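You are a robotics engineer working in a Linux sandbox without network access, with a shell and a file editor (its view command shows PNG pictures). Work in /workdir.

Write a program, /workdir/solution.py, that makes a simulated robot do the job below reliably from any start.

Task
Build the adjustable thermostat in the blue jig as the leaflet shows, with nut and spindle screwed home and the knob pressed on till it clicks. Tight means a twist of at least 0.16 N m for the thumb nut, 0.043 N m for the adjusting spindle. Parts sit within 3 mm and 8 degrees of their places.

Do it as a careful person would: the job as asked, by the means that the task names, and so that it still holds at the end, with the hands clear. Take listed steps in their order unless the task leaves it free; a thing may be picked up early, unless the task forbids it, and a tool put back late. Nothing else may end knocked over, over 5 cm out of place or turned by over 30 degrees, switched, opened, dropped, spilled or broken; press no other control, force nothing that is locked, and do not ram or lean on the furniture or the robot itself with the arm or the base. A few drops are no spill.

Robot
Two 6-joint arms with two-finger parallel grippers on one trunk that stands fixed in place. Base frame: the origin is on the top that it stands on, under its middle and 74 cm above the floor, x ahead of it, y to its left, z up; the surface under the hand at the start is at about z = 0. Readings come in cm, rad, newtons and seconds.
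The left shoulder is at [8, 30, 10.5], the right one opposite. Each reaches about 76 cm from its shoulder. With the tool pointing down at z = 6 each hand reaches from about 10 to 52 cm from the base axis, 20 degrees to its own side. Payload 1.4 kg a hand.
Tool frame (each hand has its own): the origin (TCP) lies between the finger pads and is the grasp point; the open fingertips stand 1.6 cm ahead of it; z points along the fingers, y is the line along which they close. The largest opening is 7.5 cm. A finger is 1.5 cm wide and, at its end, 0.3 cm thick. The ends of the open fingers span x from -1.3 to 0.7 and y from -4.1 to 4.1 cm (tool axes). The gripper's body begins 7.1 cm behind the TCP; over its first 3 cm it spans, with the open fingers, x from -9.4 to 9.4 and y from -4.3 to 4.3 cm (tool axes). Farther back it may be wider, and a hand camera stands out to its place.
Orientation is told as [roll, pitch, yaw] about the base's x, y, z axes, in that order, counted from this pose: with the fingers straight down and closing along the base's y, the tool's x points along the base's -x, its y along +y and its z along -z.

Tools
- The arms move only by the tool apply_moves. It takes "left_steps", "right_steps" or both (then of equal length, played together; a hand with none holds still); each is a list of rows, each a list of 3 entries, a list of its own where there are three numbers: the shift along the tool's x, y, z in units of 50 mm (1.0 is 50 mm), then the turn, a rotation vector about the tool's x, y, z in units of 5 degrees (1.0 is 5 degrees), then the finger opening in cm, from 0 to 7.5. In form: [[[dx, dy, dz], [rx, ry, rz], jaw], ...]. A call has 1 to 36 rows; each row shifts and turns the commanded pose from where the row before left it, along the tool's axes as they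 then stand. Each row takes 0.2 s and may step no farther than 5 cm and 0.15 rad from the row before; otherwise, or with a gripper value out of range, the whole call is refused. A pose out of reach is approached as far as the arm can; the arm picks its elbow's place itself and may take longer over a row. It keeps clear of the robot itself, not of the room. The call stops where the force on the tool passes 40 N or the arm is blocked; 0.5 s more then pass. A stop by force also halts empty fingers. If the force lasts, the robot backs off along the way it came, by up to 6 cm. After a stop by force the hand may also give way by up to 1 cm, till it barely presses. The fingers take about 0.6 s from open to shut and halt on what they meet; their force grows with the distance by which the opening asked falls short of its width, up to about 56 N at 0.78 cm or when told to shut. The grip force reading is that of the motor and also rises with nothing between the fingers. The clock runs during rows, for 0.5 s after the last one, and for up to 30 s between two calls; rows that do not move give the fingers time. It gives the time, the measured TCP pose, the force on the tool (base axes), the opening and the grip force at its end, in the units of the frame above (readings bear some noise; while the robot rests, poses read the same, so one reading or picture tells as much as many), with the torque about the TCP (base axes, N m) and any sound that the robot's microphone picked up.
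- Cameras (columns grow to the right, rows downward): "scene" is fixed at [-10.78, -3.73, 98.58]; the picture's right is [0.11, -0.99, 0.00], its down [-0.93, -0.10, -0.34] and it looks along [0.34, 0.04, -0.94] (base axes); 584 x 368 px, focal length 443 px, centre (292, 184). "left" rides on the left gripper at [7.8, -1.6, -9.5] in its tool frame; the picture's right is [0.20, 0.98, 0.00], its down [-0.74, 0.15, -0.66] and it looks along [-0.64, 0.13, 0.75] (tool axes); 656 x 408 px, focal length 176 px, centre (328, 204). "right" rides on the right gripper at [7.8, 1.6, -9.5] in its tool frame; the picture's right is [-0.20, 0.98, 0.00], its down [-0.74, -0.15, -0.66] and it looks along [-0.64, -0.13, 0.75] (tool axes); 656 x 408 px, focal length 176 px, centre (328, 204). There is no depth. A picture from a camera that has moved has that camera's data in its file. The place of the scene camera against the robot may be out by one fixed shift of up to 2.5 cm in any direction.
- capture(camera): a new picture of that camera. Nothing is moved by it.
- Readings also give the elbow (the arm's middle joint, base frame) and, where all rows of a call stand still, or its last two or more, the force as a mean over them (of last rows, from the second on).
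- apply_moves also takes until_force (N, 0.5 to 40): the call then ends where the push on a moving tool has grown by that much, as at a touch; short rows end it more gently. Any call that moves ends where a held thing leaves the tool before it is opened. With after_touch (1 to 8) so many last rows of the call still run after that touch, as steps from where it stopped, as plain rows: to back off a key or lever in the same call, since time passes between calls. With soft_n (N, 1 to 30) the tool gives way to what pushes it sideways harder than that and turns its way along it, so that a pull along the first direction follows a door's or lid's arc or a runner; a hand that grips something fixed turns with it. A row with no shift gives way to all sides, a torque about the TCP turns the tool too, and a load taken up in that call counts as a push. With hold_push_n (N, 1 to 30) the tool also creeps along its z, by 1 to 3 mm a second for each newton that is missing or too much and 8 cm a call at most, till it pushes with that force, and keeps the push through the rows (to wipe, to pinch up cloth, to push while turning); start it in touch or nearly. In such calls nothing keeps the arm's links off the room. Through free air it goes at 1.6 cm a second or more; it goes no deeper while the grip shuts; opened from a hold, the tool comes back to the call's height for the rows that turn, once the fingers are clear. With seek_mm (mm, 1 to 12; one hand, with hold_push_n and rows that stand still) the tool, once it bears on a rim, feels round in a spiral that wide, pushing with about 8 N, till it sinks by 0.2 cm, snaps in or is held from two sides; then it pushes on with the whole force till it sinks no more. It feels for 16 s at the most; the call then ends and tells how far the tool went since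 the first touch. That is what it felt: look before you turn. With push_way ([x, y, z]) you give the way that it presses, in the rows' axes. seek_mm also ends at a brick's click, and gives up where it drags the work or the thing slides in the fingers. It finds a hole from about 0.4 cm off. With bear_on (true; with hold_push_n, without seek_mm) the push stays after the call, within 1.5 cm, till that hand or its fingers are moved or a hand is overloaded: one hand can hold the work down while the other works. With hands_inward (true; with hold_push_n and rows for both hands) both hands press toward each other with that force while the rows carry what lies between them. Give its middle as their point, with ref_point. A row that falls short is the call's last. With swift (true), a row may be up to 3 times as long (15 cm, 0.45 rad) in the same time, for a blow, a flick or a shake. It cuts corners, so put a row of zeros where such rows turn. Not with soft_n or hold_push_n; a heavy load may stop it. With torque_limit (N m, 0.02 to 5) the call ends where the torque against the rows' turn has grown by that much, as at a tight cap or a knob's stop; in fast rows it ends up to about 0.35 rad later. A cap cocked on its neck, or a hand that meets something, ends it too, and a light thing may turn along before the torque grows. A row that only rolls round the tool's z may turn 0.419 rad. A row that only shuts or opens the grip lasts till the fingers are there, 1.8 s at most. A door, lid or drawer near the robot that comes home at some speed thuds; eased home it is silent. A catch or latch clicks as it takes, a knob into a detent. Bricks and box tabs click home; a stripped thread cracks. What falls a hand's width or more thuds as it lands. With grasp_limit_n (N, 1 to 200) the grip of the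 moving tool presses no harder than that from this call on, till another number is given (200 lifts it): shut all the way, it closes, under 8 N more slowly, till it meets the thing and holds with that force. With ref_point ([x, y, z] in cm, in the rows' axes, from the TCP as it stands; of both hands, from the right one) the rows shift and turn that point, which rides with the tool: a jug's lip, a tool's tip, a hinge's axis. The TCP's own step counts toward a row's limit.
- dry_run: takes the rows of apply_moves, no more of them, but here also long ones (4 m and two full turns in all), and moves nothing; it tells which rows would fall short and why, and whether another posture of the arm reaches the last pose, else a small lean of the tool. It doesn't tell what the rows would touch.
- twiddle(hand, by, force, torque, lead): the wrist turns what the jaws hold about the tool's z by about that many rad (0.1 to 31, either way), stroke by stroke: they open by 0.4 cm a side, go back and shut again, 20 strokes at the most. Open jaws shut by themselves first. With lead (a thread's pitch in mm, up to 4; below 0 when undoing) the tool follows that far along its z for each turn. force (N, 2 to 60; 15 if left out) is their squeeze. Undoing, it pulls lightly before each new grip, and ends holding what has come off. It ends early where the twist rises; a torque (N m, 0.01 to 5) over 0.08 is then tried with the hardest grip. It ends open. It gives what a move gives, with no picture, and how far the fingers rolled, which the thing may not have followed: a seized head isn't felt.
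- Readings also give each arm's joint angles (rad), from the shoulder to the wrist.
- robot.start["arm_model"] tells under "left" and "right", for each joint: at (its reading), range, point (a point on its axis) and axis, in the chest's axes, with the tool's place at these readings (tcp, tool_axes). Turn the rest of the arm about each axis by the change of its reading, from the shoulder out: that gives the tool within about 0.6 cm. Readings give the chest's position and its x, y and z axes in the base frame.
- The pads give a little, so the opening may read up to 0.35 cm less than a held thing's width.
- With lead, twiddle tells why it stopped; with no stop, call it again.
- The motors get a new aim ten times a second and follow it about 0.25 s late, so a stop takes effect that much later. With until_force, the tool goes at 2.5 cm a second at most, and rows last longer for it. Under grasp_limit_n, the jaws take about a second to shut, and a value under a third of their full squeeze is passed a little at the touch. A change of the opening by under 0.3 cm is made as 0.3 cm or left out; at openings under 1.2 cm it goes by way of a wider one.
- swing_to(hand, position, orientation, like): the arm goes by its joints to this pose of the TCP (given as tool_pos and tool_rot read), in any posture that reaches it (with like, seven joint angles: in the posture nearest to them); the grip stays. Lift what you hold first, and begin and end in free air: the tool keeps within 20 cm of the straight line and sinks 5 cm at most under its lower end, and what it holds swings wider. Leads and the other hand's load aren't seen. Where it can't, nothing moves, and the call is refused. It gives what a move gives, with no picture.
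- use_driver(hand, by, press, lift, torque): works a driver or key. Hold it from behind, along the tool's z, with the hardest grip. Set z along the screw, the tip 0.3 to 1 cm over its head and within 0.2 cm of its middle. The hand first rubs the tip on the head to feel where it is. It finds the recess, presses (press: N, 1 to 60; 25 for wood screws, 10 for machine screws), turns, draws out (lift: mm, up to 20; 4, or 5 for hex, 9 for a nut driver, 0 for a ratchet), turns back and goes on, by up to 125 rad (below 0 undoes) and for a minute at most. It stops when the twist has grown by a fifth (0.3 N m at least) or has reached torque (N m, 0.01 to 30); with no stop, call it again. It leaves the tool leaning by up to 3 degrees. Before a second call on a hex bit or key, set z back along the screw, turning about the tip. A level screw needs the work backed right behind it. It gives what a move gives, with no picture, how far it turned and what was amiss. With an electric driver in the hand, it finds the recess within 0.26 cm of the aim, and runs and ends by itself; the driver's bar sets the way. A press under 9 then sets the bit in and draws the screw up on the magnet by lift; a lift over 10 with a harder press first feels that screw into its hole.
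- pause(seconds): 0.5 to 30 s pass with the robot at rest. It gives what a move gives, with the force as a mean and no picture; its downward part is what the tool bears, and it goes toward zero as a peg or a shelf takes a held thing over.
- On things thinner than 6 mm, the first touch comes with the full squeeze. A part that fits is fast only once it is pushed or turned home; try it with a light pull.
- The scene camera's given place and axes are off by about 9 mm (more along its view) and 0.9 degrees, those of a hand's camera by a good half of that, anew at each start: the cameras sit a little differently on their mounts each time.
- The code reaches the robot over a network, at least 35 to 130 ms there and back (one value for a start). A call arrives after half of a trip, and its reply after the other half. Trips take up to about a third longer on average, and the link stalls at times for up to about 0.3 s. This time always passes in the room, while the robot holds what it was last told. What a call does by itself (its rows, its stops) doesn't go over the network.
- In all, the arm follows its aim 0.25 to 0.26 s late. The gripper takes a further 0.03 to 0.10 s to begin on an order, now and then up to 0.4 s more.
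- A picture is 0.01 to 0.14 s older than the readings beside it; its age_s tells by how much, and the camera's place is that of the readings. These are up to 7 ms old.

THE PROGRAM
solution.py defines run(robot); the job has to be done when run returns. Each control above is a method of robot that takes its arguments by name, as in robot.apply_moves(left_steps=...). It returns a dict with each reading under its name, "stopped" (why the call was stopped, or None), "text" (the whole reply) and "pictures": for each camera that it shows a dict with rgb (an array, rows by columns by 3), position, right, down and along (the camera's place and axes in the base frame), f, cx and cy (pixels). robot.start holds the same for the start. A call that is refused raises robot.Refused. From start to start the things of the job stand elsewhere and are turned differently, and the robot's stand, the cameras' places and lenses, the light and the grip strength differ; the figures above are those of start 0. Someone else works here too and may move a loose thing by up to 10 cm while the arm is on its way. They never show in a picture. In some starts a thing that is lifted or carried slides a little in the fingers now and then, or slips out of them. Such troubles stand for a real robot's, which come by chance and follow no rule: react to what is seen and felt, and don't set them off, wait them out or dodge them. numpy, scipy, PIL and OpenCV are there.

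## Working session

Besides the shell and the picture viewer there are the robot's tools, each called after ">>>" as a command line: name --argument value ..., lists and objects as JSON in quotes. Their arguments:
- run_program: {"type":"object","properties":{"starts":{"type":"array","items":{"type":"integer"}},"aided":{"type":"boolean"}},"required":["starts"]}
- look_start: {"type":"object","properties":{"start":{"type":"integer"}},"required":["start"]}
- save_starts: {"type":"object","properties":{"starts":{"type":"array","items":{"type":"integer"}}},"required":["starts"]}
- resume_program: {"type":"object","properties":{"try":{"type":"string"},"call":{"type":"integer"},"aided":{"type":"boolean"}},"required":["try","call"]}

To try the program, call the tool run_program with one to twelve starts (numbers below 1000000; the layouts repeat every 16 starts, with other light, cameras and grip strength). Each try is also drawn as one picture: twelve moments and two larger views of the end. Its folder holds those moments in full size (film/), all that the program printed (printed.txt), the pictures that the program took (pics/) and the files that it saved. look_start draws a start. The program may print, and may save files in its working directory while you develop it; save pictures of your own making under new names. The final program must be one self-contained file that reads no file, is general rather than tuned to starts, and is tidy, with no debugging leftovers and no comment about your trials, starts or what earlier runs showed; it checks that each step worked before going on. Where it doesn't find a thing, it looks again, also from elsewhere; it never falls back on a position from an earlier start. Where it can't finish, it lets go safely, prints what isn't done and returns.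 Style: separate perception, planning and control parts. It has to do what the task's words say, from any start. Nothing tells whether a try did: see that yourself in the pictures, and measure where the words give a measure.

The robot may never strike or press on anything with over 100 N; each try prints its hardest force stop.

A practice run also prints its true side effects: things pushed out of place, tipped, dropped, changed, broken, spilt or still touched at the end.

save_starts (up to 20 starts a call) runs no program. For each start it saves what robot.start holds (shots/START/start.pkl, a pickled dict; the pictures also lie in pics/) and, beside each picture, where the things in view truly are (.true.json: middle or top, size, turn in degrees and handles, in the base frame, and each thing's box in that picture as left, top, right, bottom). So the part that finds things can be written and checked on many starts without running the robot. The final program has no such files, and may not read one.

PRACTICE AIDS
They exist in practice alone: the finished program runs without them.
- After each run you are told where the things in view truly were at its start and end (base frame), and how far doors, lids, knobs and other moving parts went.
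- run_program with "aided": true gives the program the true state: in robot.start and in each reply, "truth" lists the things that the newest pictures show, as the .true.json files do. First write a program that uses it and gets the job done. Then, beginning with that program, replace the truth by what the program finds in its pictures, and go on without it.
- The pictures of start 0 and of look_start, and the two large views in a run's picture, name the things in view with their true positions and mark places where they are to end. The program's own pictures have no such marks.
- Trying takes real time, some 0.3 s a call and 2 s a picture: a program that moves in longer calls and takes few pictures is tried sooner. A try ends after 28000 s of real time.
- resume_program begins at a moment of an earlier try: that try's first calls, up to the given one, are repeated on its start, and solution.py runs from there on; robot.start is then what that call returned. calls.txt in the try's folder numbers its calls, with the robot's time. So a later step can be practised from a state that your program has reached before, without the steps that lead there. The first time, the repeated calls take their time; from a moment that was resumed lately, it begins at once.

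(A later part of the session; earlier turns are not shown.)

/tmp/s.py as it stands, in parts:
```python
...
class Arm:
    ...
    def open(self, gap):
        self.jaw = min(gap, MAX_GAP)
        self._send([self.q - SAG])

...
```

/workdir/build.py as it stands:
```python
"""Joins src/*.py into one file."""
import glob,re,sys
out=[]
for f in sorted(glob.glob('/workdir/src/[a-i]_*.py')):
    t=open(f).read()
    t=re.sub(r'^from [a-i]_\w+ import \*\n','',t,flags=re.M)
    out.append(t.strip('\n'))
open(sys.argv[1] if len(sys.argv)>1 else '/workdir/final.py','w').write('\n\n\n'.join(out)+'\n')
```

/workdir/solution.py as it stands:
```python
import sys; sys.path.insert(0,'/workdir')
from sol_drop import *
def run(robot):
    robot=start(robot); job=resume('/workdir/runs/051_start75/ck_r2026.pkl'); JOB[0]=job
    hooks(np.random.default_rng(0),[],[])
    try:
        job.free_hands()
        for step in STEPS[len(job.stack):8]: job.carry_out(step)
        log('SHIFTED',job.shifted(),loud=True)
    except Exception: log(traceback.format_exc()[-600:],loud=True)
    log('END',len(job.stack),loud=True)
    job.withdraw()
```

>>> resume_program --try "051_start75" --call 2026 --aided true

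```text
start 75: the program ran to its end; ended at 1635 s after 805 calls; force stops 0; side effects: none; picture: runs/052_start75/film.png
truly, at the start (base frame, cm): thermostat bracket middle [35.7, -8.3, 2.1], turned 36.0 degrees; bimetal strip middle [24.2, 15.9, 1.8], turned -89.0 degrees; square ceramic tube middle [30.7, -15.9, 1.0], turned -103.0 degrees; ceramic spacer middle [35.2, -21.9, 1.9], turned -56.0 degrees; copper contact blade middle [29.0, 16.3, 1.6], turned -86.0 degrees; ceramic spacer middle [25.5, -24.0, 2.7], turned -90.0 degrees; brass contact blade middle [34.1, 16.2, 1.4], turned -93.0 degrees; ceramic spacer middle [25.5, -28.4, 2.7], turned -90.0 degrees; steel bridge middle [38.6, 16.0, 1.8], turned -90.0 degrees; washer middle [28.9, -21.7, 1.7], turned -96.0 degrees; red stop ring middle [30.3, -28.4, 2.6], turned -90.0 degrees; thumb nut middle [41.1, -23.1, 0.6], turned -102.0 degrees; adjusting spindle middle [42.1, 3.2, 0.9], turned 46.0 degrees; black knob middle [34.8, -1.1, 0.9], turned -49.0 degrees; stiff-lead thermostat middle [37.6, -46.2, 4.7], turned -84.0 degrees; stiff-lead thermostat middle [31.4, -46.1, 4.7], turned -77.0 degrees
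truly, at the end (base frame, cm): thermostat bracket middle [27.5, -4.0, 4.0], turned -90.0 degrees; bimetal strip middle [27.6, -3.8, 2.8], turned -91.0 degrees; square ceramic tube middle [27.6, -1.9, 3.6], turned -180.0 degrees; ceramic spacer middle [27.6, -1.9, 2.9], turned 58.0 degrees; copper contact blade middle [27.6, -2.2, 3.3], turned -90.0 degrees; ceramic spacer middle [27.7, -1.9, 3.6], turned 47.0 degrees; brass contact blade middle [27.6, -2.6, 3.9], turned -90.0 degrees; ceramic spacer middle [25.5, -28.4, 2.7], turned -90.0 degrees; red stop ring middle [30.3, -28.4, 2.6], turned -90.0 degrees; thumb nut middle [41.1, -23.1, 0.6], turned -102.0 degrees; adjusting spindle middle [42.1, 3.2, 0.9], turned 46.0 degrees; black knob middle [34.8, -1.1, 0.9], turned -49.0 degrees; stiff-lead thermostat middle [37.6, -46.2, 4.7], turned -84.0 degrees; stiff-lead thermostat middle [31.4, -46.1, 4.7], turned -77.0 degrees; stiff-lead thermostat middle [37.6, -52.3, 4.7], turned -103.0 degrees; stiff-lead thermostat middle [25.2, -46.0, 4.7], turned -94.0 degrees
[2818 1272s] SHIFTED []
[2818 1272s] END 8
```

```bash
cd /workdir && grep -n -E "DRAWOFF|MOVED|TEXT|SAY|DONE|EDGES" runs/052_start75/log.txt | cut -c1-200 | head -50; python3 build.py solution.py && python3 lint.py solution.py
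```

```text
16:[2052 845s] EDGES spacer 0.87 [0.6 0.3 10.0|582 344 -110] [([27.6, -1.9, 2.9], 58.0, 0), ([27.4, -2.1, 4.5], 36.0, 39)]
29:[2213 892s] DRAWOFF 0.81/684 T[27.6, -4.0, 4.0] -90/0 z[1.9, 6.1] T[27.5, -2.1, 4.5] 48/34 z[3.5, 5.5]
32:[2216 903s] DRAWOFF 0.78/679 T[27.6, -4.0, 4.0] -90/0 z[1.9, 6.1] T[27.5, -2.1, 4.6] 46/31 z[3.6, 5.5]
35:[2221 921s] DRAWOFF 0.74/673 T[27.6, -4.0, 4.0] -90/0 z[1.9, 6.1] T[27.5, -2.1, 4.6] 46/28 z[3.7, 5.4]
38:[2224 930s] DRAWOFF 0.71/696 T[27.5, -4.0, 4.0] -90/0 z[1.9, 6.1] T[27.5, -2.0, 4.6] 46/24 z[3.8, 5.4]
41:[2227 943s] MOVED tube [  27.6   -1.9    3.6 -180.     0. ] -> [  27.6   -1.9    3.6 -179.     2. ]
42:[2227 943s] DRAWOFF 0.74/676 T[27.6, -4.0, 4.0] -90/0 z[1.9, 6.1] T[27.6, -2.0, 4.6] 46/20 z[3.9, 5.3]
45:[2229 951s] DRAWOFF 0.79/655 T[27.5, -4.0, 4.0] -90/0 z[1.9, 6.1] T[27.6, -2.0, 4.6] 45/17 z[3.9, 5.2]
48:[2233 973s] MOVED tube [  27.6   -1.9    3.6 -179.     2. ] -> [  27.6   -1.9    3.6 -179.     0. ]
49:[2233 973s] DRAWOFF 0.82/704 T[27.5, -4.0, 4.0] -90/0 z[1.9, 6.1] T[27.6, -2.0, 4.5] 45/13 z[4.0, 5.1]
52:[2236 987s] DRAWOFF 0.81/681 T[27.6, -4.1, 4.0] -90/0 z[1.9, 6.1] T[27.6, -2.1, 4.5] 45/10 z[4.0, 5.0]
55:[2241 1017s] DRAWOFF 0.78/680 T[27.6, -4.1, 4.0] -90/0 z[1.9, 6.1] T[27.6, -2.1, 4.5] 45/10 z[4.0, 5.0]
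56:[2242 1022s] TEXT apply_moves None ['right hand out of reach, approached as far as the arm can: row 2 (row 2: joint 4 at its end (1 is at the shoulder); short by 0.1 cm and 0.052 rad)', "right join
57:[2244 1027s] SAY Trying again to fit the spacer: the right arm fell short.
63:[2250 1030s] MOVED tube [  27.6   -1.9    3.6 -179.     0. ] -> [ 27.5  -2.    3.6 180.    0. ]
73:[2265 1075s] EDGES spacer 0.86 [-0.1 0.2 0.6|-11 3 0] [([27.6, -1.9, 2.9], 58.0, 0), ([27.6, -1.9, 3.6], 47.0, 0)]
81:[2443 1128s] DONE spacer T[27.6, -1.9, 3.6] 47/0 z[3.3, 3.9] T[27.5, -4.0, 4.0] -90/0 z[1.9, 6.1]
128:[2810 1257s] MOVED tube [ 27.5  -2.    3.6 180.    0. ] -> [  27.6   -1.9    3.6 -180.     1. ]
134:[2818 1272s] DONE brass T[27.6, -2.6, 3.9] -90/0 z[3.6, 4.1] T[27.5, -4.0, 4.0] -90/0 z[1.9, 6.1]
once: ['run']
undefined: ['reason', 'refusal', 'setback']
long lines 0 130
1538 def open(self, gap):
1655 trial = self._fit(views, [part], only=[part])
1656 if trial.evidence(part) > need and trial.match(part, faint=True) > 0.66:
1657 best, need, fit = self.belief.snapshot(), trial.evidence(part), trial
2643 print(f"Trying again to thread the {step.name} on: {setback}.")
2804 print(f"Setting the pin in anew: {setback}.")
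2816 print(f"The bimetal was not straightened: {setback}.")
2850 print(f"Trying again to {what}: {setback}.")
2883 print(f"All parts are fitted, but not in place any more: {shifted}." if shifted else "The thermostat is built.")
2885 print(f"Stopped, as {reason}. Not done: {', '.join(step.name for step in steps)}.")
no such member: ['COARSE', 'INNER', 'JOINTS', 'SIDES', '__dict__']
```

```bash
cd /workdir && cp solution.py old/solution_053.py && rm -rf old/src_0730 && cp -r src old/src_0730 && python3 -c "import ast;ast.parse(open('solution.py').read());print('ok')" && head -30 solution.py
```

```text
ok
"""Builds the adjustable thermostat in the blue jig.

Lengths are in cm, angles in rad, forces in N.  The file has four parts:
geometry (poses and solid models), perception (finding and measuring things in
pictures), control (moving the soft arms exactly) and planning (what to do).
"""
import collections
import contextlib
import copy
import functools
import itertools

import cv2
import numpy as np
from scipy.optimize import linprog
from scipy.spatial import cKDTree
from scipy.spatial.transform import Rotation
from scipy.special import ndtr

# =============================================================================
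# Geometry: poses
# =============================================================================

UP = np.array([0.0, 0.0, 1.0])
TOOL_DOWN = np.diag([-1.0, 1.0, -1.0])


def unit(v):
    v = np.asarray(v, float)
    return v / np.maximum(np.linalg.norm(v, axis=-1, keepdims=True), 1e-12)
```

>>> run_program --starts '[95,96,97,98,99,100,101,102,103,104]'

```text
start 95: the program ran to its end; ended at 2751 s after 3992 calls; force stops 0; side effects: none; picture: runs/053_start95/film.png
truly, at the start (base frame, cm): thermostat bracket middle [9.0, -14.8, 2.1], turned -143.0 degrees; bimetal strip middle [20.4, 10.8, 1.8], turned -90.0 degrees; ceramic spacer middle [25.4, -28.1, 1.9], turned -96.0 degrees; copper contact blade middle [26.5, 10.2, 1.6], turned -84.0 degrees; ceramic spacer middle [31.0, -31.6, 1.9], turned -122.0 degrees; brass contact blade middle [30.2, 11.5, 1.4], turned -89.0 degrees; ceramic spacer middle [20.5, -33.4, 2.7], turned -90.0 degrees; steel bridge middle [33.6, 11.0, 1.8], turned -90.0 degrees; red stop ring middle [25.3, -33.4, 2.6], turned -90.0 degrees; thumb nut middle [26.2, -42.2, 0.6], turned -170.0 degrees; black knob middle [41.5, -14.9, 0.9], turned -77.0 degrees; thermostat leaflet middle [55.5, -9.4, 13.3], turned -87.0 degrees; stiff-lead thermostat middle [32.6, -51.2, 4.7], turned -84.0 degrees; stiff-lead thermostat middle [26.4, -51.1, 4.7], turned -77.0 degrees; stiff-lead thermostat middle [32.6, -57.3, 4.7], turned -103.0 degrees; stiff-lead thermostat middle [20.2, -51.0, 4.7], turned -94.0 degrees
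truly, at the end (base frame, cm): thermostat bracket middle [22.5, -9.0, 4.0], turned -91.0 degrees; ceramic spacer middle [22.5, -6.9, 2.8], turned -78.0 degrees; copper contact blade middle [22.5, -7.1, 3.3], turned -91.0 degrees; ceramic spacer middle [22.5, -6.9, 3.6], turned -123.0 degrees; brass contact blade middle [22.5, -7.6, 3.8], turned -90.0 degrees; ceramic spacer middle [22.5, -6.9, 4.3], turned -140.0 degrees; steel bridge middle [22.5, -9.4, 5.0], turned -91.0 degrees; red stop ring middle [22.5, -9.6, 7.6], turned 128.0 degrees; thumb nut middle [22.5, -6.9, 5.6], turned -149.0 degrees; adjusting spindle middle [22.5, -9.6, 6.6], turned 103.0 degrees; black knob middle [22.5, -9.6, 8.7], turned -122.0 degrees; thermostat leaflet middle [55.5, -9.4, 13.3], turned -87.0 degrees; stiff-lead thermostat middle [32.6, -51.2, 4.7], turned -84.0 degrees; stiff-lead thermostat middle [26.4, -51.1, 4.7], turned -77.0 degrees; stiff-lead thermostat middle [32.6, -57.3, 4.7], turned -103.0 degrees; stiff-lead thermostat middle [20.2, -51.0, 4.7], turned -94.0 degrees
Trying again to fit the brass: the brass has slid too far up between the fingers.
The thermostat is built.

start 96: the program ran to its end; ended at 2635 s after 3608 calls; force stops 0; side effects: none; picture: runs/053_start96/film.png
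truly, at the start (base frame, cm): thermostat bracket middle [39.5, 21.9, 2.1], turned 18.0 degrees; bimetal strip middle [25.4, 30.6, 1.8], turned -95.0 degrees; ceramic push pin middle [41.7, 2.5, 0.7], turned 40.0 degrees; ceramic spacer middle [31.2, -9.3, 1.9], turned -90.0 degrees; copper contact blade middle [30.6, 30.4, 1.6], turned -86.0 degrees; ceramic spacer middle [25.5, -8.9, 2.7], turned -93.0 degrees; brass contact blade middle [35.0, 31.1, 1.4], turned -91.0 degrees; ceramic spacer middle [25.5, -13.4, 2.7], turned -90.0 degrees; steel bridge middle [39.8, 31.7, 1.8], turned -88.0 degrees; washer middle [34.1, -5.9, 1.7], turned -85.0 degrees; thumb nut middle [30.7, 19.0, 0.6], turned -135.0 degrees; adjusting spindle middle [37.9, 6.4, 0.9], turned 70.0 degrees; black knob middle [15.3, -11.0, 0.9], turned -88.0 degrees; stiff-lead thermostat middle [37.6, -31.2, 4.7], turned -84.0 degrees; stiff-lead thermostat middle [37.6, -37.3, 4.7], turned -103.0 degrees; stiff-lead thermostat middle [31.4, -31.1, 4.7], turned -77.0 degrees
truly, at the end (base frame, cm): thermostat bracket middle [27.5, 11.0, 4.0], turned -90.0 degrees; bimetal strip middle [27.4, 11.2, 2.8], turned -93.0 degrees; ceramic spacer middle [27.6, 13.0, 3.6], turned 41.0 degrees; copper contact blade middle [27.4, 12.8, 3.3], turned -94.0 degrees; ceramic spacer middle [27.5, 13.1, 2.8], turned -54.0 degrees; brass contact blade middle [27.5, 12.3, 3.8], turned -94.0 degrees; ceramic spacer middle [27.5, 13.0, 4.3], turned 55.0 degrees; steel bridge middle [27.4, 10.6, 5.0], turned -90.0 degrees; red stop ring middle [27.5, 10.3, 7.6], turned 105.0 degrees; thumb nut middle [27.5, 13.1, 5.6], turned -105.0 degrees; adjusting spindle middle [27.4, 10.3, 6.6], turned -43.0 degrees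; black knob middle [27.4, 10.3, 8.7], turned -64.0 degrees; thermostat leaflet middle [57.0, 19.5, 13.3], turned -93.0 degrees; stiff-lead thermostat middle [37.6, -31.2, 4.7], turned -84.0 degrees; stiff-lead thermostat middle [37.6, -37.3, 4.7], turned -103.0 degrees; stiff-lead thermostat middle [31.4, -31.1, 4.7], turned -77.0 degrees
The thermostat is built.

start 97: the program ran to its end; ended at 2600 s after 3265 calls; force stops 0; side effects: none; picture: runs/053_start97/film.png
truly, at the start (base frame, cm): thermostat bracket middle [16.3, 1.2, 2.1], turned -23.0 degrees; bimetal strip middle [26.1, 21.0, 1.8], turned -90.0 degrees; ceramic push pin middle [37.7, -7.9, 0.7], turned 139.0 degrees; square ceramic tube middle [35.8, 18.3, 1.5], turned 12.0 degrees; ceramic spacer middle [30.4, -18.6, 1.9], turned -62.0 degrees; copper contact blade middle [30.9, 22.1, 1.6], turned -90.0 degrees; ceramic spacer middle [25.5, -19.0, 2.7], turned -90.0 degrees; brass contact blade middle [34.2, 20.8, 1.4], turned -90.0 degrees; ceramic spacer middle [25.5, -23.4, 2.7], turned -90.0 degrees; steel bridge middle [38.6, 21.0, 1.8], turned -90.0 degrees; washer middle [35.6, -16.9, 1.7], turned -106.0 degrees; red stop ring middle [30.3, -23.4, 2.6], turned -90.0 degrees; thumb nut middle [43.2, 4.9, 0.6], turned 73.0 degrees; adjusting spindle middle [32.9, -32.9, 0.9], turned 58.0 degrees; black knob middle [42.4, -31.6, 0.9], turned 43.0 degrees; stiff-lead thermostat middle [37.6, -41.2, 4.7], turned -84.0 degrees
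truly, at the end (base frame, cm): thermostat bracket middle [27.5, 1.0, 4.0], turned -91.0 degrees; bimetal strip middle [27.5, 1.2, 2.8], turned -90.0 degrees; ceramic spacer middle [27.6, 3.0, 2.8], turned -110.0 degrees; copper contact blade middle [27.5, 2.8, 3.3], turned -91.0 degrees; ceramic spacer middle [27.5, 3.0, 3.6], turned -27.0 degrees; brass contact blade middle [27.5, 2.3, 3.8], turned -91.0 degrees; ceramic spacer middle [27.5, 3.0, 4.3], turned -111.0 degrees; steel bridge middle [27.5, 0.6, 5.0], turned -91.0 degrees; red stop ring middle [27.5, 0.3, 7.6], turned 53.0 degrees; thumb nut middle [27.5, 3.1, 5.6], turned 6.0 degrees; adjusting spindle middle [27.5, 0.3, 6.6], turned -151.0 degrees; black knob middle [27.5, 0.3, 8.7], turned 102.0 degrees; stiff-lead thermostat middle [31.4, -41.1, 4.7], turned -77.0 degrees; stiff-lead thermostat middle [37.6, -47.3, 4.7], turned -103.0 degrees; stiff-lead thermostat middle [25.2, -41.0, 4.7], turned -94.0 degrees; stiff-lead thermostat middle [31.4, -47.4, 4.7], turned -97.0 degrees
The thermostat is built.

start 98: the program ran to its end; ended at 2222 s after 3468 calls; force stops 0; side effects: none; picture: runs/053_start98/film.png
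truly, at the start (base frame, cm): thermostat bracket middle [12.1, 0.4, 2.1], turned 0.0 degrees; bimetal strip middle [20.4, 25.8, 1.8], turned -90.0 degrees; ceramic push pin middle [37.1, 17.5, 0.7], turned -155.0 degrees; square ceramic tube middle [23.5, 16.0, 1.0], turned -2.0 degrees; ceramic spacer middle [20.5, -9.6, 2.7], turned -90.0 degrees; copper contact blade middle [25.0, 25.7, 1.6], turned -85.0 degrees; ceramic spacer middle [20.5, -14.0, 2.7], turned -90.0 degrees; brass contact blade middle [30.4, 25.8, 1.4], turned -93.0 degrees; ceramic spacer middle [28.2, -14.1, 1.9], turned -73.0 degrees; steel bridge middle [34.5, 25.4, 1.8], turned -92.0 degrees; red stop ring middle [25.3, -18.4, 2.6], turned -90.0 degrees; thumb nut middle [28.9, -24.8, 0.6], turned -112.0 degrees; adjusting spindle middle [37.2, -16.3, 0.9], turned 143.0 degrees; black knob middle [31.4, 4.2, 0.9], turned -24.0 degrees; stiff-lead thermostat middle [32.6, -36.2, 4.7], turned -84.0 degrees; stiff-lead thermostat middle [32.6, -42.3, 4.7], turned -103.0 degrees
truly, at the end (base frame, cm): thermostat bracket middle [22.5, 6.0, 4.0], turned -91.0 degrees; bimetal strip middle [22.5, 6.3, 2.8], turned -91.0 degrees; ceramic spacer middle [22.5, 8.1, 2.8], turned 143.0 degrees; copper contact blade middle [22.6, 7.9, 3.3], turned -91.0 degrees; ceramic spacer middle [22.6, 8.1, 3.6], turned -76.0 degrees; brass contact blade middle [22.5, 7.4, 3.8], turned -91.0 degrees; ceramic spacer middle [22.5, 8.1, 4.3], turned -136.0 degrees; steel bridge middle [22.5, 5.6, 5.0], turned -91.0 degrees; red stop ring middle [22.4, 5.4, 7.6], turned 56.0 degrees; thumb nut middle [22.5, 8.1, 5.6], turned -105.0 degrees; adjusting spindle middle [22.5, 5.4, 6.6], turned -138.0 degrees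; black knob middle [22.5, 5.4, 8.7], turned -40.0 degrees; thermostat leaflet middle [53.8, 11.9, 13.3], turned -96.0 degrees; stiff-lead thermostat middle [26.4, -36.1, 4.7], turned -77.0 degrees; stiff-lead thermostat middle [20.2, -36.0, 4.7], turned -94.0 degrees; sleeving leaflet middle [52.9, -65.0, 13.3], turned -90.0 degrees
The thermostat is built.

start 99: the program ran to its end; ended at 2480 s after 3818 calls; force stops 0; side effects: none; picture: runs/053_start99/film.png
truly, at the start (base frame, cm): thermostat bracket middle [41.6, -24.5, 2.1], turned -58.0 degrees; bimetal strip middle [20.9, 25.6, 1.8], turned -88.0 degrees; ceramic spacer middle [20.5, -9.6, 2.7], turned -90.0 degrees; copper contact blade middle [24.6, 26.8, 1.6], turned -86.0 degrees; ceramic spacer middle [27.2, -14.2, 1.9], turned -75.0 degrees; brass contact blade middle [28.2, 26.5, 1.4], turned -90.0 degrees; ceramic spacer middle [20.5, -18.4, 2.7], turned -90.0 degrees; steel bridge middle [34.3, 25.9, 1.8], turned -85.0 degrees; washer middle [25.3, -9.6, 2.5], turned -90.0 degrees; red stop ring middle [25.3, -18.4, 2.6], turned -90.0 degrees; thumb nut middle [14.4, -24.2, 0.6], turned 17.0 degrees; adjusting spindle middle [32.3, 15.4, 0.9], turned 85.0 degrees; black knob middle [9.4, 13.3, 0.9], turned 143.0 degrees; stiff-lead thermostat middle [32.6, -36.2, 4.7], turned -84.0 degrees; stiff-lead thermostat middle [32.6, -42.3, 4.7], turned -103.0 degrees; stiff-lead thermostat middle [26.4, -36.1, 4.7], turned -77.0 degrees
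truly, at the end (base frame, cm): thermostat bracket middle [22.5, 6.0, 4.0], turned -90.0 degrees; bimetal strip middle [22.5, 6.2, 2.8], turned -90.0 degrees; ceramic spacer middle [22.6, 8.0, 2.8], turned 146.0 degrees; copper contact blade middle [22.6, 7.8, 3.3], turned -90.0 degrees; ceramic spacer middle [22.6, 8.0, 3.6], turned -179.0 degrees; brass contact blade middle [22.6, 7.3, 3.8], turned -90.0 degrees; ceramic spacer middle [22.5, 8.0, 4.3], turned -121.0 degrees; steel bridge middle [22.5, 5.6, 5.0], turned -90.0 degrees; red stop ring middle [22.5, 5.3, 7.6], turned -148.0 degrees; thumb nut middle [22.5, 8.1, 5.6], turned -61.0 degrees; adjusting spindle middle [22.5, 5.3, 6.6], turned -42.0 degrees; black knob middle [22.5, 5.3, 8.7], turned -158.0 degrees; stiff-lead thermostat middle [32.6, -36.2, 4.7], turned -84.0 degrees; stiff-lead thermostat middle [26.4, -36.1, 4.7], turned -77.0 degrees; thermostat leaflet middle [49.4, 4.2, 13.3], turned -86.0 degrees; stiff-lead thermostat middle [20.2, -36.0, 4.7], turned -94.0 degrees
Trying again to fit the bracket: the bracket is not where it was.
The thermostat is built.

start 100: the program ran to its end; ended at 2821 s after 3918 calls; force stops 0; side effects: none; picture: runs/053_start100/film.png
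truly, at the start (base frame, cm): thermostat bracket middle [9.9, 12.4, 2.1], turned 90.0 degrees; bimetal strip middle [20.4, 30.8, 1.8], turned -90.0 degrees; ceramic spacer middle [20.5, -4.6, 2.7], turned -90.0 degrees; copper contact blade middle [24.5, 30.1, 1.6], turned -90.0 degrees; ceramic spacer middle [27.5, -8.2, 1.9], turned -105.0 degrees; brass contact blade middle [29.2, 30.7, 1.4], turned -99.0 degrees; ceramic spacer middle [20.5, -13.4, 2.7], turned -90.0 degrees; steel bridge middle [34.5, 31.4, 1.8], turned -81.0 degrees; red stop ring middle [25.3, -13.4, 2.6], turned -90.0 degrees; thumb nut middle [31.0, 4.5, 0.6], turned 163.0 degrees; adjusting spindle middle [32.0, 17.4, 0.9], turned 108.0 degrees; black knob middle [39.0, -20.9, 0.9], turned -50.0 degrees; stiff-lead thermostat middle [32.6, -31.2, 4.7], turned -84.0 degrees; stiff-lead thermostat middle [32.6, -37.3, 4.7], turned -103.0 degrees; stiff-lead thermostat middle [26.4, -31.1, 4.7], turned -77.0 degrees; stiff-lead thermostat middle [26.4, -37.4, 4.7], turned -97.0 degrees
truly, at the end (base frame, cm): thermostat bracket middle [22.5, 11.0, 4.0], turned -90.0 degrees; bimetal strip middle [22.5, 11.2, 2.8], turned -89.0 degrees; ceramic spacer middle [22.5, 13.1, 2.8], turned -26.0 degrees; copper contact blade middle [22.5, 12.8, 3.3], turned -90.0 degrees; ceramic spacer middle [22.5, 13.0, 3.6], turned 28.0 degrees; brass contact blade middle [22.5, 12.3, 3.8], turned -90.0 degrees; ceramic spacer middle [22.5, 13.0, 4.3], turned 57.0 degrees; steel bridge middle [22.5, 10.6, 5.0], turned -90.0 degrees; red stop ring middle [22.5, 10.3, 7.6], turned -145.0 degrees; thumb nut middle [22.5, 13.1, 5.6], turned 115.0 degrees; adjusting spindle middle [22.5, 10.3, 6.6], turned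 -42.0 degrees; black knob middle [22.5, 10.3, 8.7], turned 10.0 degrees; stiff-lead thermostat middle [32.6, -31.2, 4.7], turned -84.0 degrees; thermostat leaflet middle [51.5, 9.8, 13.3], turned -102.0 degrees; stiff-lead thermostat middle [32.6, -37.3, 4.7], turned -103.0 degrees; stiff-lead thermostat middle [26.4, -31.1, 4.7], turned -77.0 degrees
Trying again to fit the ring: the right arm was stopped: stopped in row 5 (right hand): the held thing left the tool; the commanded pose is now the measured one.
The thermostat is built.

start 101: the program ran to its end; ended at 2280 s after 3338 calls; force stops 0; side effects: none; picture: runs/053_start101/film.png
truly, at the start (base frame, cm): thermostat bracket middle [43.5, -3.5, 2.1], turned -86.0 degrees; bimetal strip middle [25.2, 20.7, 1.8], turned -91.0 degrees; square ceramic tube middle [30.2, 14.0, 1.0], turned 121.0 degrees; ceramic spacer middle [25.5, -14.6, 2.7], turned -90.0 degrees; copper contact blade middle [29.8, 21.0, 1.6], turned -90.0 degrees; ceramic spacer middle [27.8, -18.7, 1.9], turned -96.0 degrees; brass contact blade middle [34.4, 20.9, 1.4], turned -92.0 degrees; ceramic spacer middle [34.8, -23.2, 1.9], turned -52.0 degrees; steel bridge middle [38.5, 21.3, 1.8], turned -84.0 degrees; washer middle [33.9, -18.7, 1.7], turned -76.0 degrees; red stop ring middle [30.3, -23.4, 2.6], turned -90.0 degrees; thumb nut middle [22.9, 10.3, 0.6], turned 13.0 degrees; adjusting spindle middle [39.3, 9.8, 0.9], turned -35.0 degrees; black knob middle [34.6, -4.3, 0.9], turned 62.0 degrees; stiff-lead thermostat middle [37.6, -41.2, 4.7], turned -84.0 degrees; stiff-lead thermostat middle [31.4, -41.1, 4.7], turned -77.0 degrees
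truly, at the end (base frame, cm): thermostat bracket middle [27.5, 1.0, 4.0], turned -90.0 degrees; bimetal strip middle [27.5, 1.3, 2.8], turned -89.0 degrees; ceramic spacer middle [27.5, 3.1, 2.8], turned -47.0 degrees; copper contact blade middle [27.4, 2.8, 3.3], turned -91.0 degrees; ceramic spacer middle [27.5, 3.1, 3.6], turned 8.0 degrees; brass contact blade middle [27.5, 2.4, 3.8], turned -91.0 degrees; ceramic spacer middle [27.4, 3.1, 4.3], turned -68.0 degrees; steel bridge middle [27.5, 0.7, 5.0], turned -91.0 degrees; washer middle [27.4, 3.2, 4.9], turned -157.0 degrees; red stop ring middle [27.4, 0.4, 7.6], turned 50.0 degrees; thumb nut middle [27.5, 3.1, 5.6], turned 61.0 degrees; adjusting spindle middle [27.4, 0.4, 6.6], turned 56.0 degrees; black knob middle [27.4, 0.4, 8.7], turned 81.0 degrees; stiff-lead thermostat middle [37.6, -41.2, 4.7], turned -84.0 degrees; stiff-lead thermostat middle [31.4, -41.1, 4.7], turned -77.0 degrees; stiff-lead thermostat middle [37.6, -47.3, 4.7], turned -103.0 degrees
The thermostat is built.

start 102: the program ran to its end; ended at 2417 s after 3297 calls; force stops 0; side effects: none; picture: runs/053_start102/film.png
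truly, at the start (base frame, cm): thermostat bracket middle [41.9, -8.8, 2.1], turned -61.0 degrees; bimetal strip middle [25.4, 20.8, 1.8], turned -90.0 degrees; square ceramic tube middle [16.9, -16.3, 1.0], turned 91.0 degrees; ceramic spacer middle [30.4, -18.5, 1.9], turned -98.0 degrees; copper contact blade middle [29.1, 20.5, 1.6], turned -95.0 degrees; ceramic spacer middle [25.5, -19.0, 2.7], turned -90.0 degrees; brass contact blade middle [34.2, 20.8, 1.4], turned -90.0 degrees; ceramic spacer middle [34.4, -22.9, 1.9], turned -93.0 degrees; steel bridge middle [38.9, 21.6, 1.8], turned -101.0 degrees; washer middle [33.8, -18.5, 1.7], turned -90.0 degrees; red stop ring middle [30.3, -23.4, 2.6], turned -90.0 degrees; thumb nut middle [44.7, -0.7, 0.6], turned 144.0 degrees; adjusting spindle middle [18.7, 11.2, 0.9], turned -52.0 degrees; black knob middle [33.3, -5.9, 0.9], turned 63.0 degrees; stiff-lead thermostat middle [37.6, -41.2, 4.7], turned -84.0 degrees; stiff-lead thermostat middle [31.4, -41.1, 4.7], turned -77.0 degrees
truly, at the end (base frame, cm): thermostat bracket middle [27.5, 1.0, 4.0], turned -90.0 degrees; ceramic spacer middle [27.4, 3.1, 2.8], turned -2.0 degrees; copper contact blade middle [27.5, 2.8, 3.3], turned -91.0 degrees; ceramic spacer middle [27.4, 3.0, 3.6], turned -27.0 degrees; brass contact blade middle [27.4, 2.3, 3.8], turned -91.0 degrees; ceramic spacer middle [27.4, 3.0, 4.3], turned 57.0 degrees; steel bridge middle [27.5, 0.6, 5.0], turned -90.0 degrees; washer middle [27.5, 3.1, 4.9], turned 52.0 degrees; red stop ring middle [27.4, 0.3, 7.6], turned 62.0 degrees; thumb nut middle [27.5, 3.1, 5.6], turned 119.0 degrees; adjusting spindle middle [27.5, 0.3, 6.6], turned -163.0 degrees; black knob middle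 [27.5, 0.3, 8.7], turned 79.0 degrees; stiff-lead thermostat middle [37.6, -41.2, 4.7], turned -84.0 degrees; stiff-lead thermostat middle [31.4, -41.1, 4.7], turned -77.0 degrees; stiff-lead thermostat middle [37.6, -47.3, 4.7], turned -103.0 degrees; stiff-lead thermostat middle [31.4, -47.4, 4.7], turned -97.0 degrees
The thermostat is built.

start 103: the program ran to its end; ended at 2712 s after 3782 calls; force stops 0; side effects: none; picture: runs/053_start103/film.png
truly, at the start (base frame, cm): thermostat bracket middle [11.8, 5.9, 2.1], turned -4.0 degrees; bimetal strip middle [19.5, 20.5, 1.8], turned -84.0 degrees; ceramic push pin middle [37.0, 1.1, 0.7], turned -6.0 degrees; square ceramic tube middle [33.6, 14.5, 1.0], turned -137.0 degrees; ceramic spacer middle [20.5, -14.6, 2.7], turned -90.0 degrees; copper contact blade middle [23.2, 19.8, 1.6], turned -91.0 degrees; ceramic spacer middle [29.3, -22.0, 1.9], turned -92.0 degrees; brass contact blade middle [28.6, 21.5, 1.4], turned -90.0 degrees; ceramic spacer middle [23.7, -18.7, 1.9], turned -119.0 degrees; steel bridge middle [34.2, 22.0, 1.8], turned -86.0 degrees; red stop ring middle [25.3, -23.4, 2.6], turned -90.0 degrees; thumb nut middle [40.6, -19.8, 0.6], turned -171.0 degrees; adjusting spindle middle [16.5, -24.5, 0.9], turned 51.0 degrees; black knob middle [19.8, -32.4, 0.9], turned -50.0 degrees; stiff-lead thermostat middle [32.6, -41.2, 4.7], turned -84.0 degrees; stiff-lead thermostat middle [26.4, -41.1, 4.7], turned -77.0 degrees
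truly, at the end (base frame, cm): thermostat bracket middle [22.5, 1.0, 4.0], turned -91.0 degrees; bimetal strip middle [22.5, 1.3, 2.8], turned -90.0 degrees; ceramic spacer middle [22.5, 3.1, 2.8], turned -4.0 degrees; copper contact blade middle [22.5, 2.8, 3.3], turned -90.0 degrees; ceramic spacer middle [22.5, 3.0, 4.3], turned -116.0 degrees; brass contact blade middle [22.5, 2.3, 3.8], turned -91.0 degrees; ceramic spacer middle [22.6, 3.1, 3.6], turned -146.0 degrees; steel bridge middle [22.5, 0.6, 5.0], turned -91.0 degrees; red stop ring middle [22.4, 0.3, 7.6], turned 170.0 degrees; thumb nut middle [22.5, 3.1, 5.6], turned 134.0 degrees; adjusting spindle middle [22.5, 0.3, 6.6], turned -43.0 degrees; black knob middle [22.5, 0.3, 8.7], turned -35.0 degrees; stiff-lead thermostat middle [32.6, -41.2, 4.7], turned -84.0 degrees; stiff-lead thermostat middle [26.4, -41.1, 4.7], turned -77.0 degrees; stiff-lead thermostat middle [32.6, -47.3, 4.7], turned -103.0 degrees; thermostat leaflet middle [56.1, 3.9, 13.3], turned -86.0 degrees
The thermostat is built.

start 104: the program ran to its end; ended at 1587 s after 1490 calls; force stops 0; side effects: none; picture: runs/053_start104/film.png
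truly, at the start (base frame, cm): thermostat bracket middle [37.3, -7.5, 2.1], turned 107.0 degrees; bimetal strip middle [19.3, 25.6, 1.8], turned -87.0 degrees; ceramic spacer middle [25.8, -14.2, 1.9], turned -109.0 degrees; copper contact blade middle [24.5, 25.5, 1.6], turned -92.0 degrees; ceramic spacer middle [20.5, -14.0, 2.7], turned -90.0 degrees; brass contact blade middle [29.2, 25.8, 1.4], turned -90.0 degrees; ceramic spacer middle [20.5, -18.4, 2.7], turned -90.0 degrees; steel bridge middle [34.0, 25.2, 1.8], turned -94.0 degrees; red stop ring middle [25.3, -18.4, 2.6], turned -90.0 degrees; thumb nut middle [11.4, 14.1, 0.6], turned -165.0 degrees; adjusting spindle middle [29.2, 11.3, 0.9], turned 179.0 degrees; black knob middle [35.9, 2.7, 0.9], turned 101.0 degrees; stiff-lead thermostat middle [32.6, -36.2, 4.7], turned -84.0 degrees; stiff-lead thermostat middle [32.6, -42.3, 4.7], turned -103.0 degrees; stiff-lead thermostat middle [26.4, -36.1, 4.7], turned -77.0 degrees; stiff-lead thermostat middle [26.4, -42.4, 4.7], turned -97.0 degrees
truly, at the end (base frame, cm): thermostat bracket middle [22.5, 6.0, 4.0], turned -90.0 degrees; bimetal strip middle [20.9, 20.0, 0.6], turned -15.0 degrees; ceramic push pin middle [21.5, 15.5, 0.7], turned -62.0 degrees; ceramic spacer middle [25.8, -14.2, 1.9], turned -109.0 degrees; copper contact blade middle [24.5, 25.5, 1.6], turned -92.0 degrees; ceramic spacer middle [20.5, -14.0, 2.7], turned -90.0 degrees; brass contact blade middle [29.2, 25.8, 1.4], turned -90.0 degrees; ceramic spacer middle [20.5, -18.4, 2.7], turned -90.0 degrees; steel bridge middle [34.0, 25.2, 1.8], turned -94.0 degrees; washer middle [24.3, -10.5, 1.7], turned -79.0 degrees; red stop ring middle [25.3, -18.4, 2.6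], turned -90.0 degrees; thumb nut middle [11.4, 14.1, 0.6], turned -165.0 degrees; adjusting spindle middle [29.2, 11.3, 0.9], turned 179.0 degrees; black knob middle [35.9, 2.7, 0.9], turned 101.0 degrees; stiff-lead thermostat middle [32.6, -36.2, 4.7], turned -84.0 degrees; stiff-lead thermostat middle [32.6, -42.3, 4.7], turned -103.0 degrees
Trying again to fit the bimetal: the left arm was stopped: stopped in row 6 (left hand): the held thing left the tool; the commanded pose is now the measured one.
Trying again to fit the bimetal: no grip takes the bimetal to its seat.
Trying again to fit the bimetal: no grip takes the bimetal to its seat.
Trying again to fit the bimetal: no grip takes the bimetal to its seat.
Trying again to fit the bimetal: no grip takes the bimetal to its seat.
Trying again to fit the bimetal: no grip takes the bimetal to its seat.
Trying again to fit the bimetal: no grip takes the bimetal to its seat.
Trying again to fit the bimetal: no grip takes the bimetal to its seat.
Trying again to fit the bimetal: no grip takes the bimetal to its seat.
Trying again to fit the bimetal: no grip takes the bimetal to its seat.
Trying again to fit the bimetal: no grip takes the bimetal to its seat.
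Trying again to fit the bimetal: no grip takes the bimetal to its seat.
Stopped, as it was not possible to fit the bimetal. Not done: bimetal, pin, tube, spacer, copper, spacer, brass, spacer, bridge, washer, nut, spindle, ring, knob.
```

```bash
cd /workdir && ls runs/053_start104 runs/053_start104/pics | head -40 && ls runs/053_start104/pics | wc -l && cat strip.py && cmp solution.py old/solution_053.py && echo same
```

```text
runs/053_start104:
calls.txt
film
film.png
pics
printed.txt
solution.py

runs/053_start104/pics:
000_left.json
000_left.png
000_right.json
000_right.png
000_scene.json
000_scene.png
007_left.json
007_left.png
009_left.json
009_left.png
012_left.json
012_left.png
019_right.json
019_right.png
021_right.json
021_right.png
024_right.json
024_right.png
028_left.json
028_left.png
032_left.json
032_left.png
036_left.json
036_left.png
040_left.json
040_left.png
045_right.json
045_right.png
049_right.json
049_right.png
053_right.json
306
"""strip.py out dir X Y Z first last [step] [scale]: the program's pictures, turned upright about a point."""
import sys,glob,json,os,numpy as np,cv2
out,d=sys.argv[1:3]; P=np.array(sys.argv[3:6],float); a0,a1=map(int,sys.argv[6:8]); step=int(sys.argv[8]) if len(sys.argv)>8 else 1; S=float(sys.argv[9]) if len(sys.argv)>9 else 16
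RMAX=float(os.environ.get('RMAX',25)); W,H=eval(os.environ.get('WH','(240,190)')); N=int(os.environ.get('N',8))
tiles=[]
for f in sorted(glob.glob(d+'/pics/*.json'),key=lambda f:int(os.path.basename(f).split('_')[0])):
    n=int(os.path.basename(f).split('_')[0])
    if not a0<=n<=a1: continue
    j=json.load(open(f)); R=np.array([j['right'],j['down'],j['along']]); a=P-np.array(j['position']); r=np.linalg.norm(a); l=R@a
    if l[2]<3 or r>RMAX: continue
    px=l[:2]/l[2]*j['f']+[j['cx'],j['cy']]
    if not(10<px[0]<646 and 10<px[1]<398): continue
    tiles.append((f,j,R,a/r,r,n))
print(len(tiles),[t[-1] for t in tiles][::step]); ims=[]
for f,j,R,a,r,n in tiles[::step]:
    x=np.cross(a,[0,0,1]); x/=np.linalg.norm(x); y=np.cross(a,x); F=r*S
    K=np.array([[j['f'],0,j['cx']],[0,j['f'],j['cy']],[0,0,1]]); K2=np.array([[F,0,W/2],[0,F,H/2],[0,0,1]])
    t=cv2.warpPerspective(cv2.imread(f[:-5]+'.png'),K@R@np.array([x,y,a]).T@np.linalg.inv(K2),(W,H),flags=cv2.WARP_INVERSE_MAP|cv2.INTER_CUBIC)
    cv2.putText(t,os.path.basename(f)[:-5][:6],(4,14),0,.45,(0,255,255),1); ims.append(t)
while len(ims)%N: ims.append(ims[0]*0)
cv2.imwrite(out,np.vstack([np.hstack(ims[i:i+N]) for i in range(0,len(ims),N)]))
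same
```

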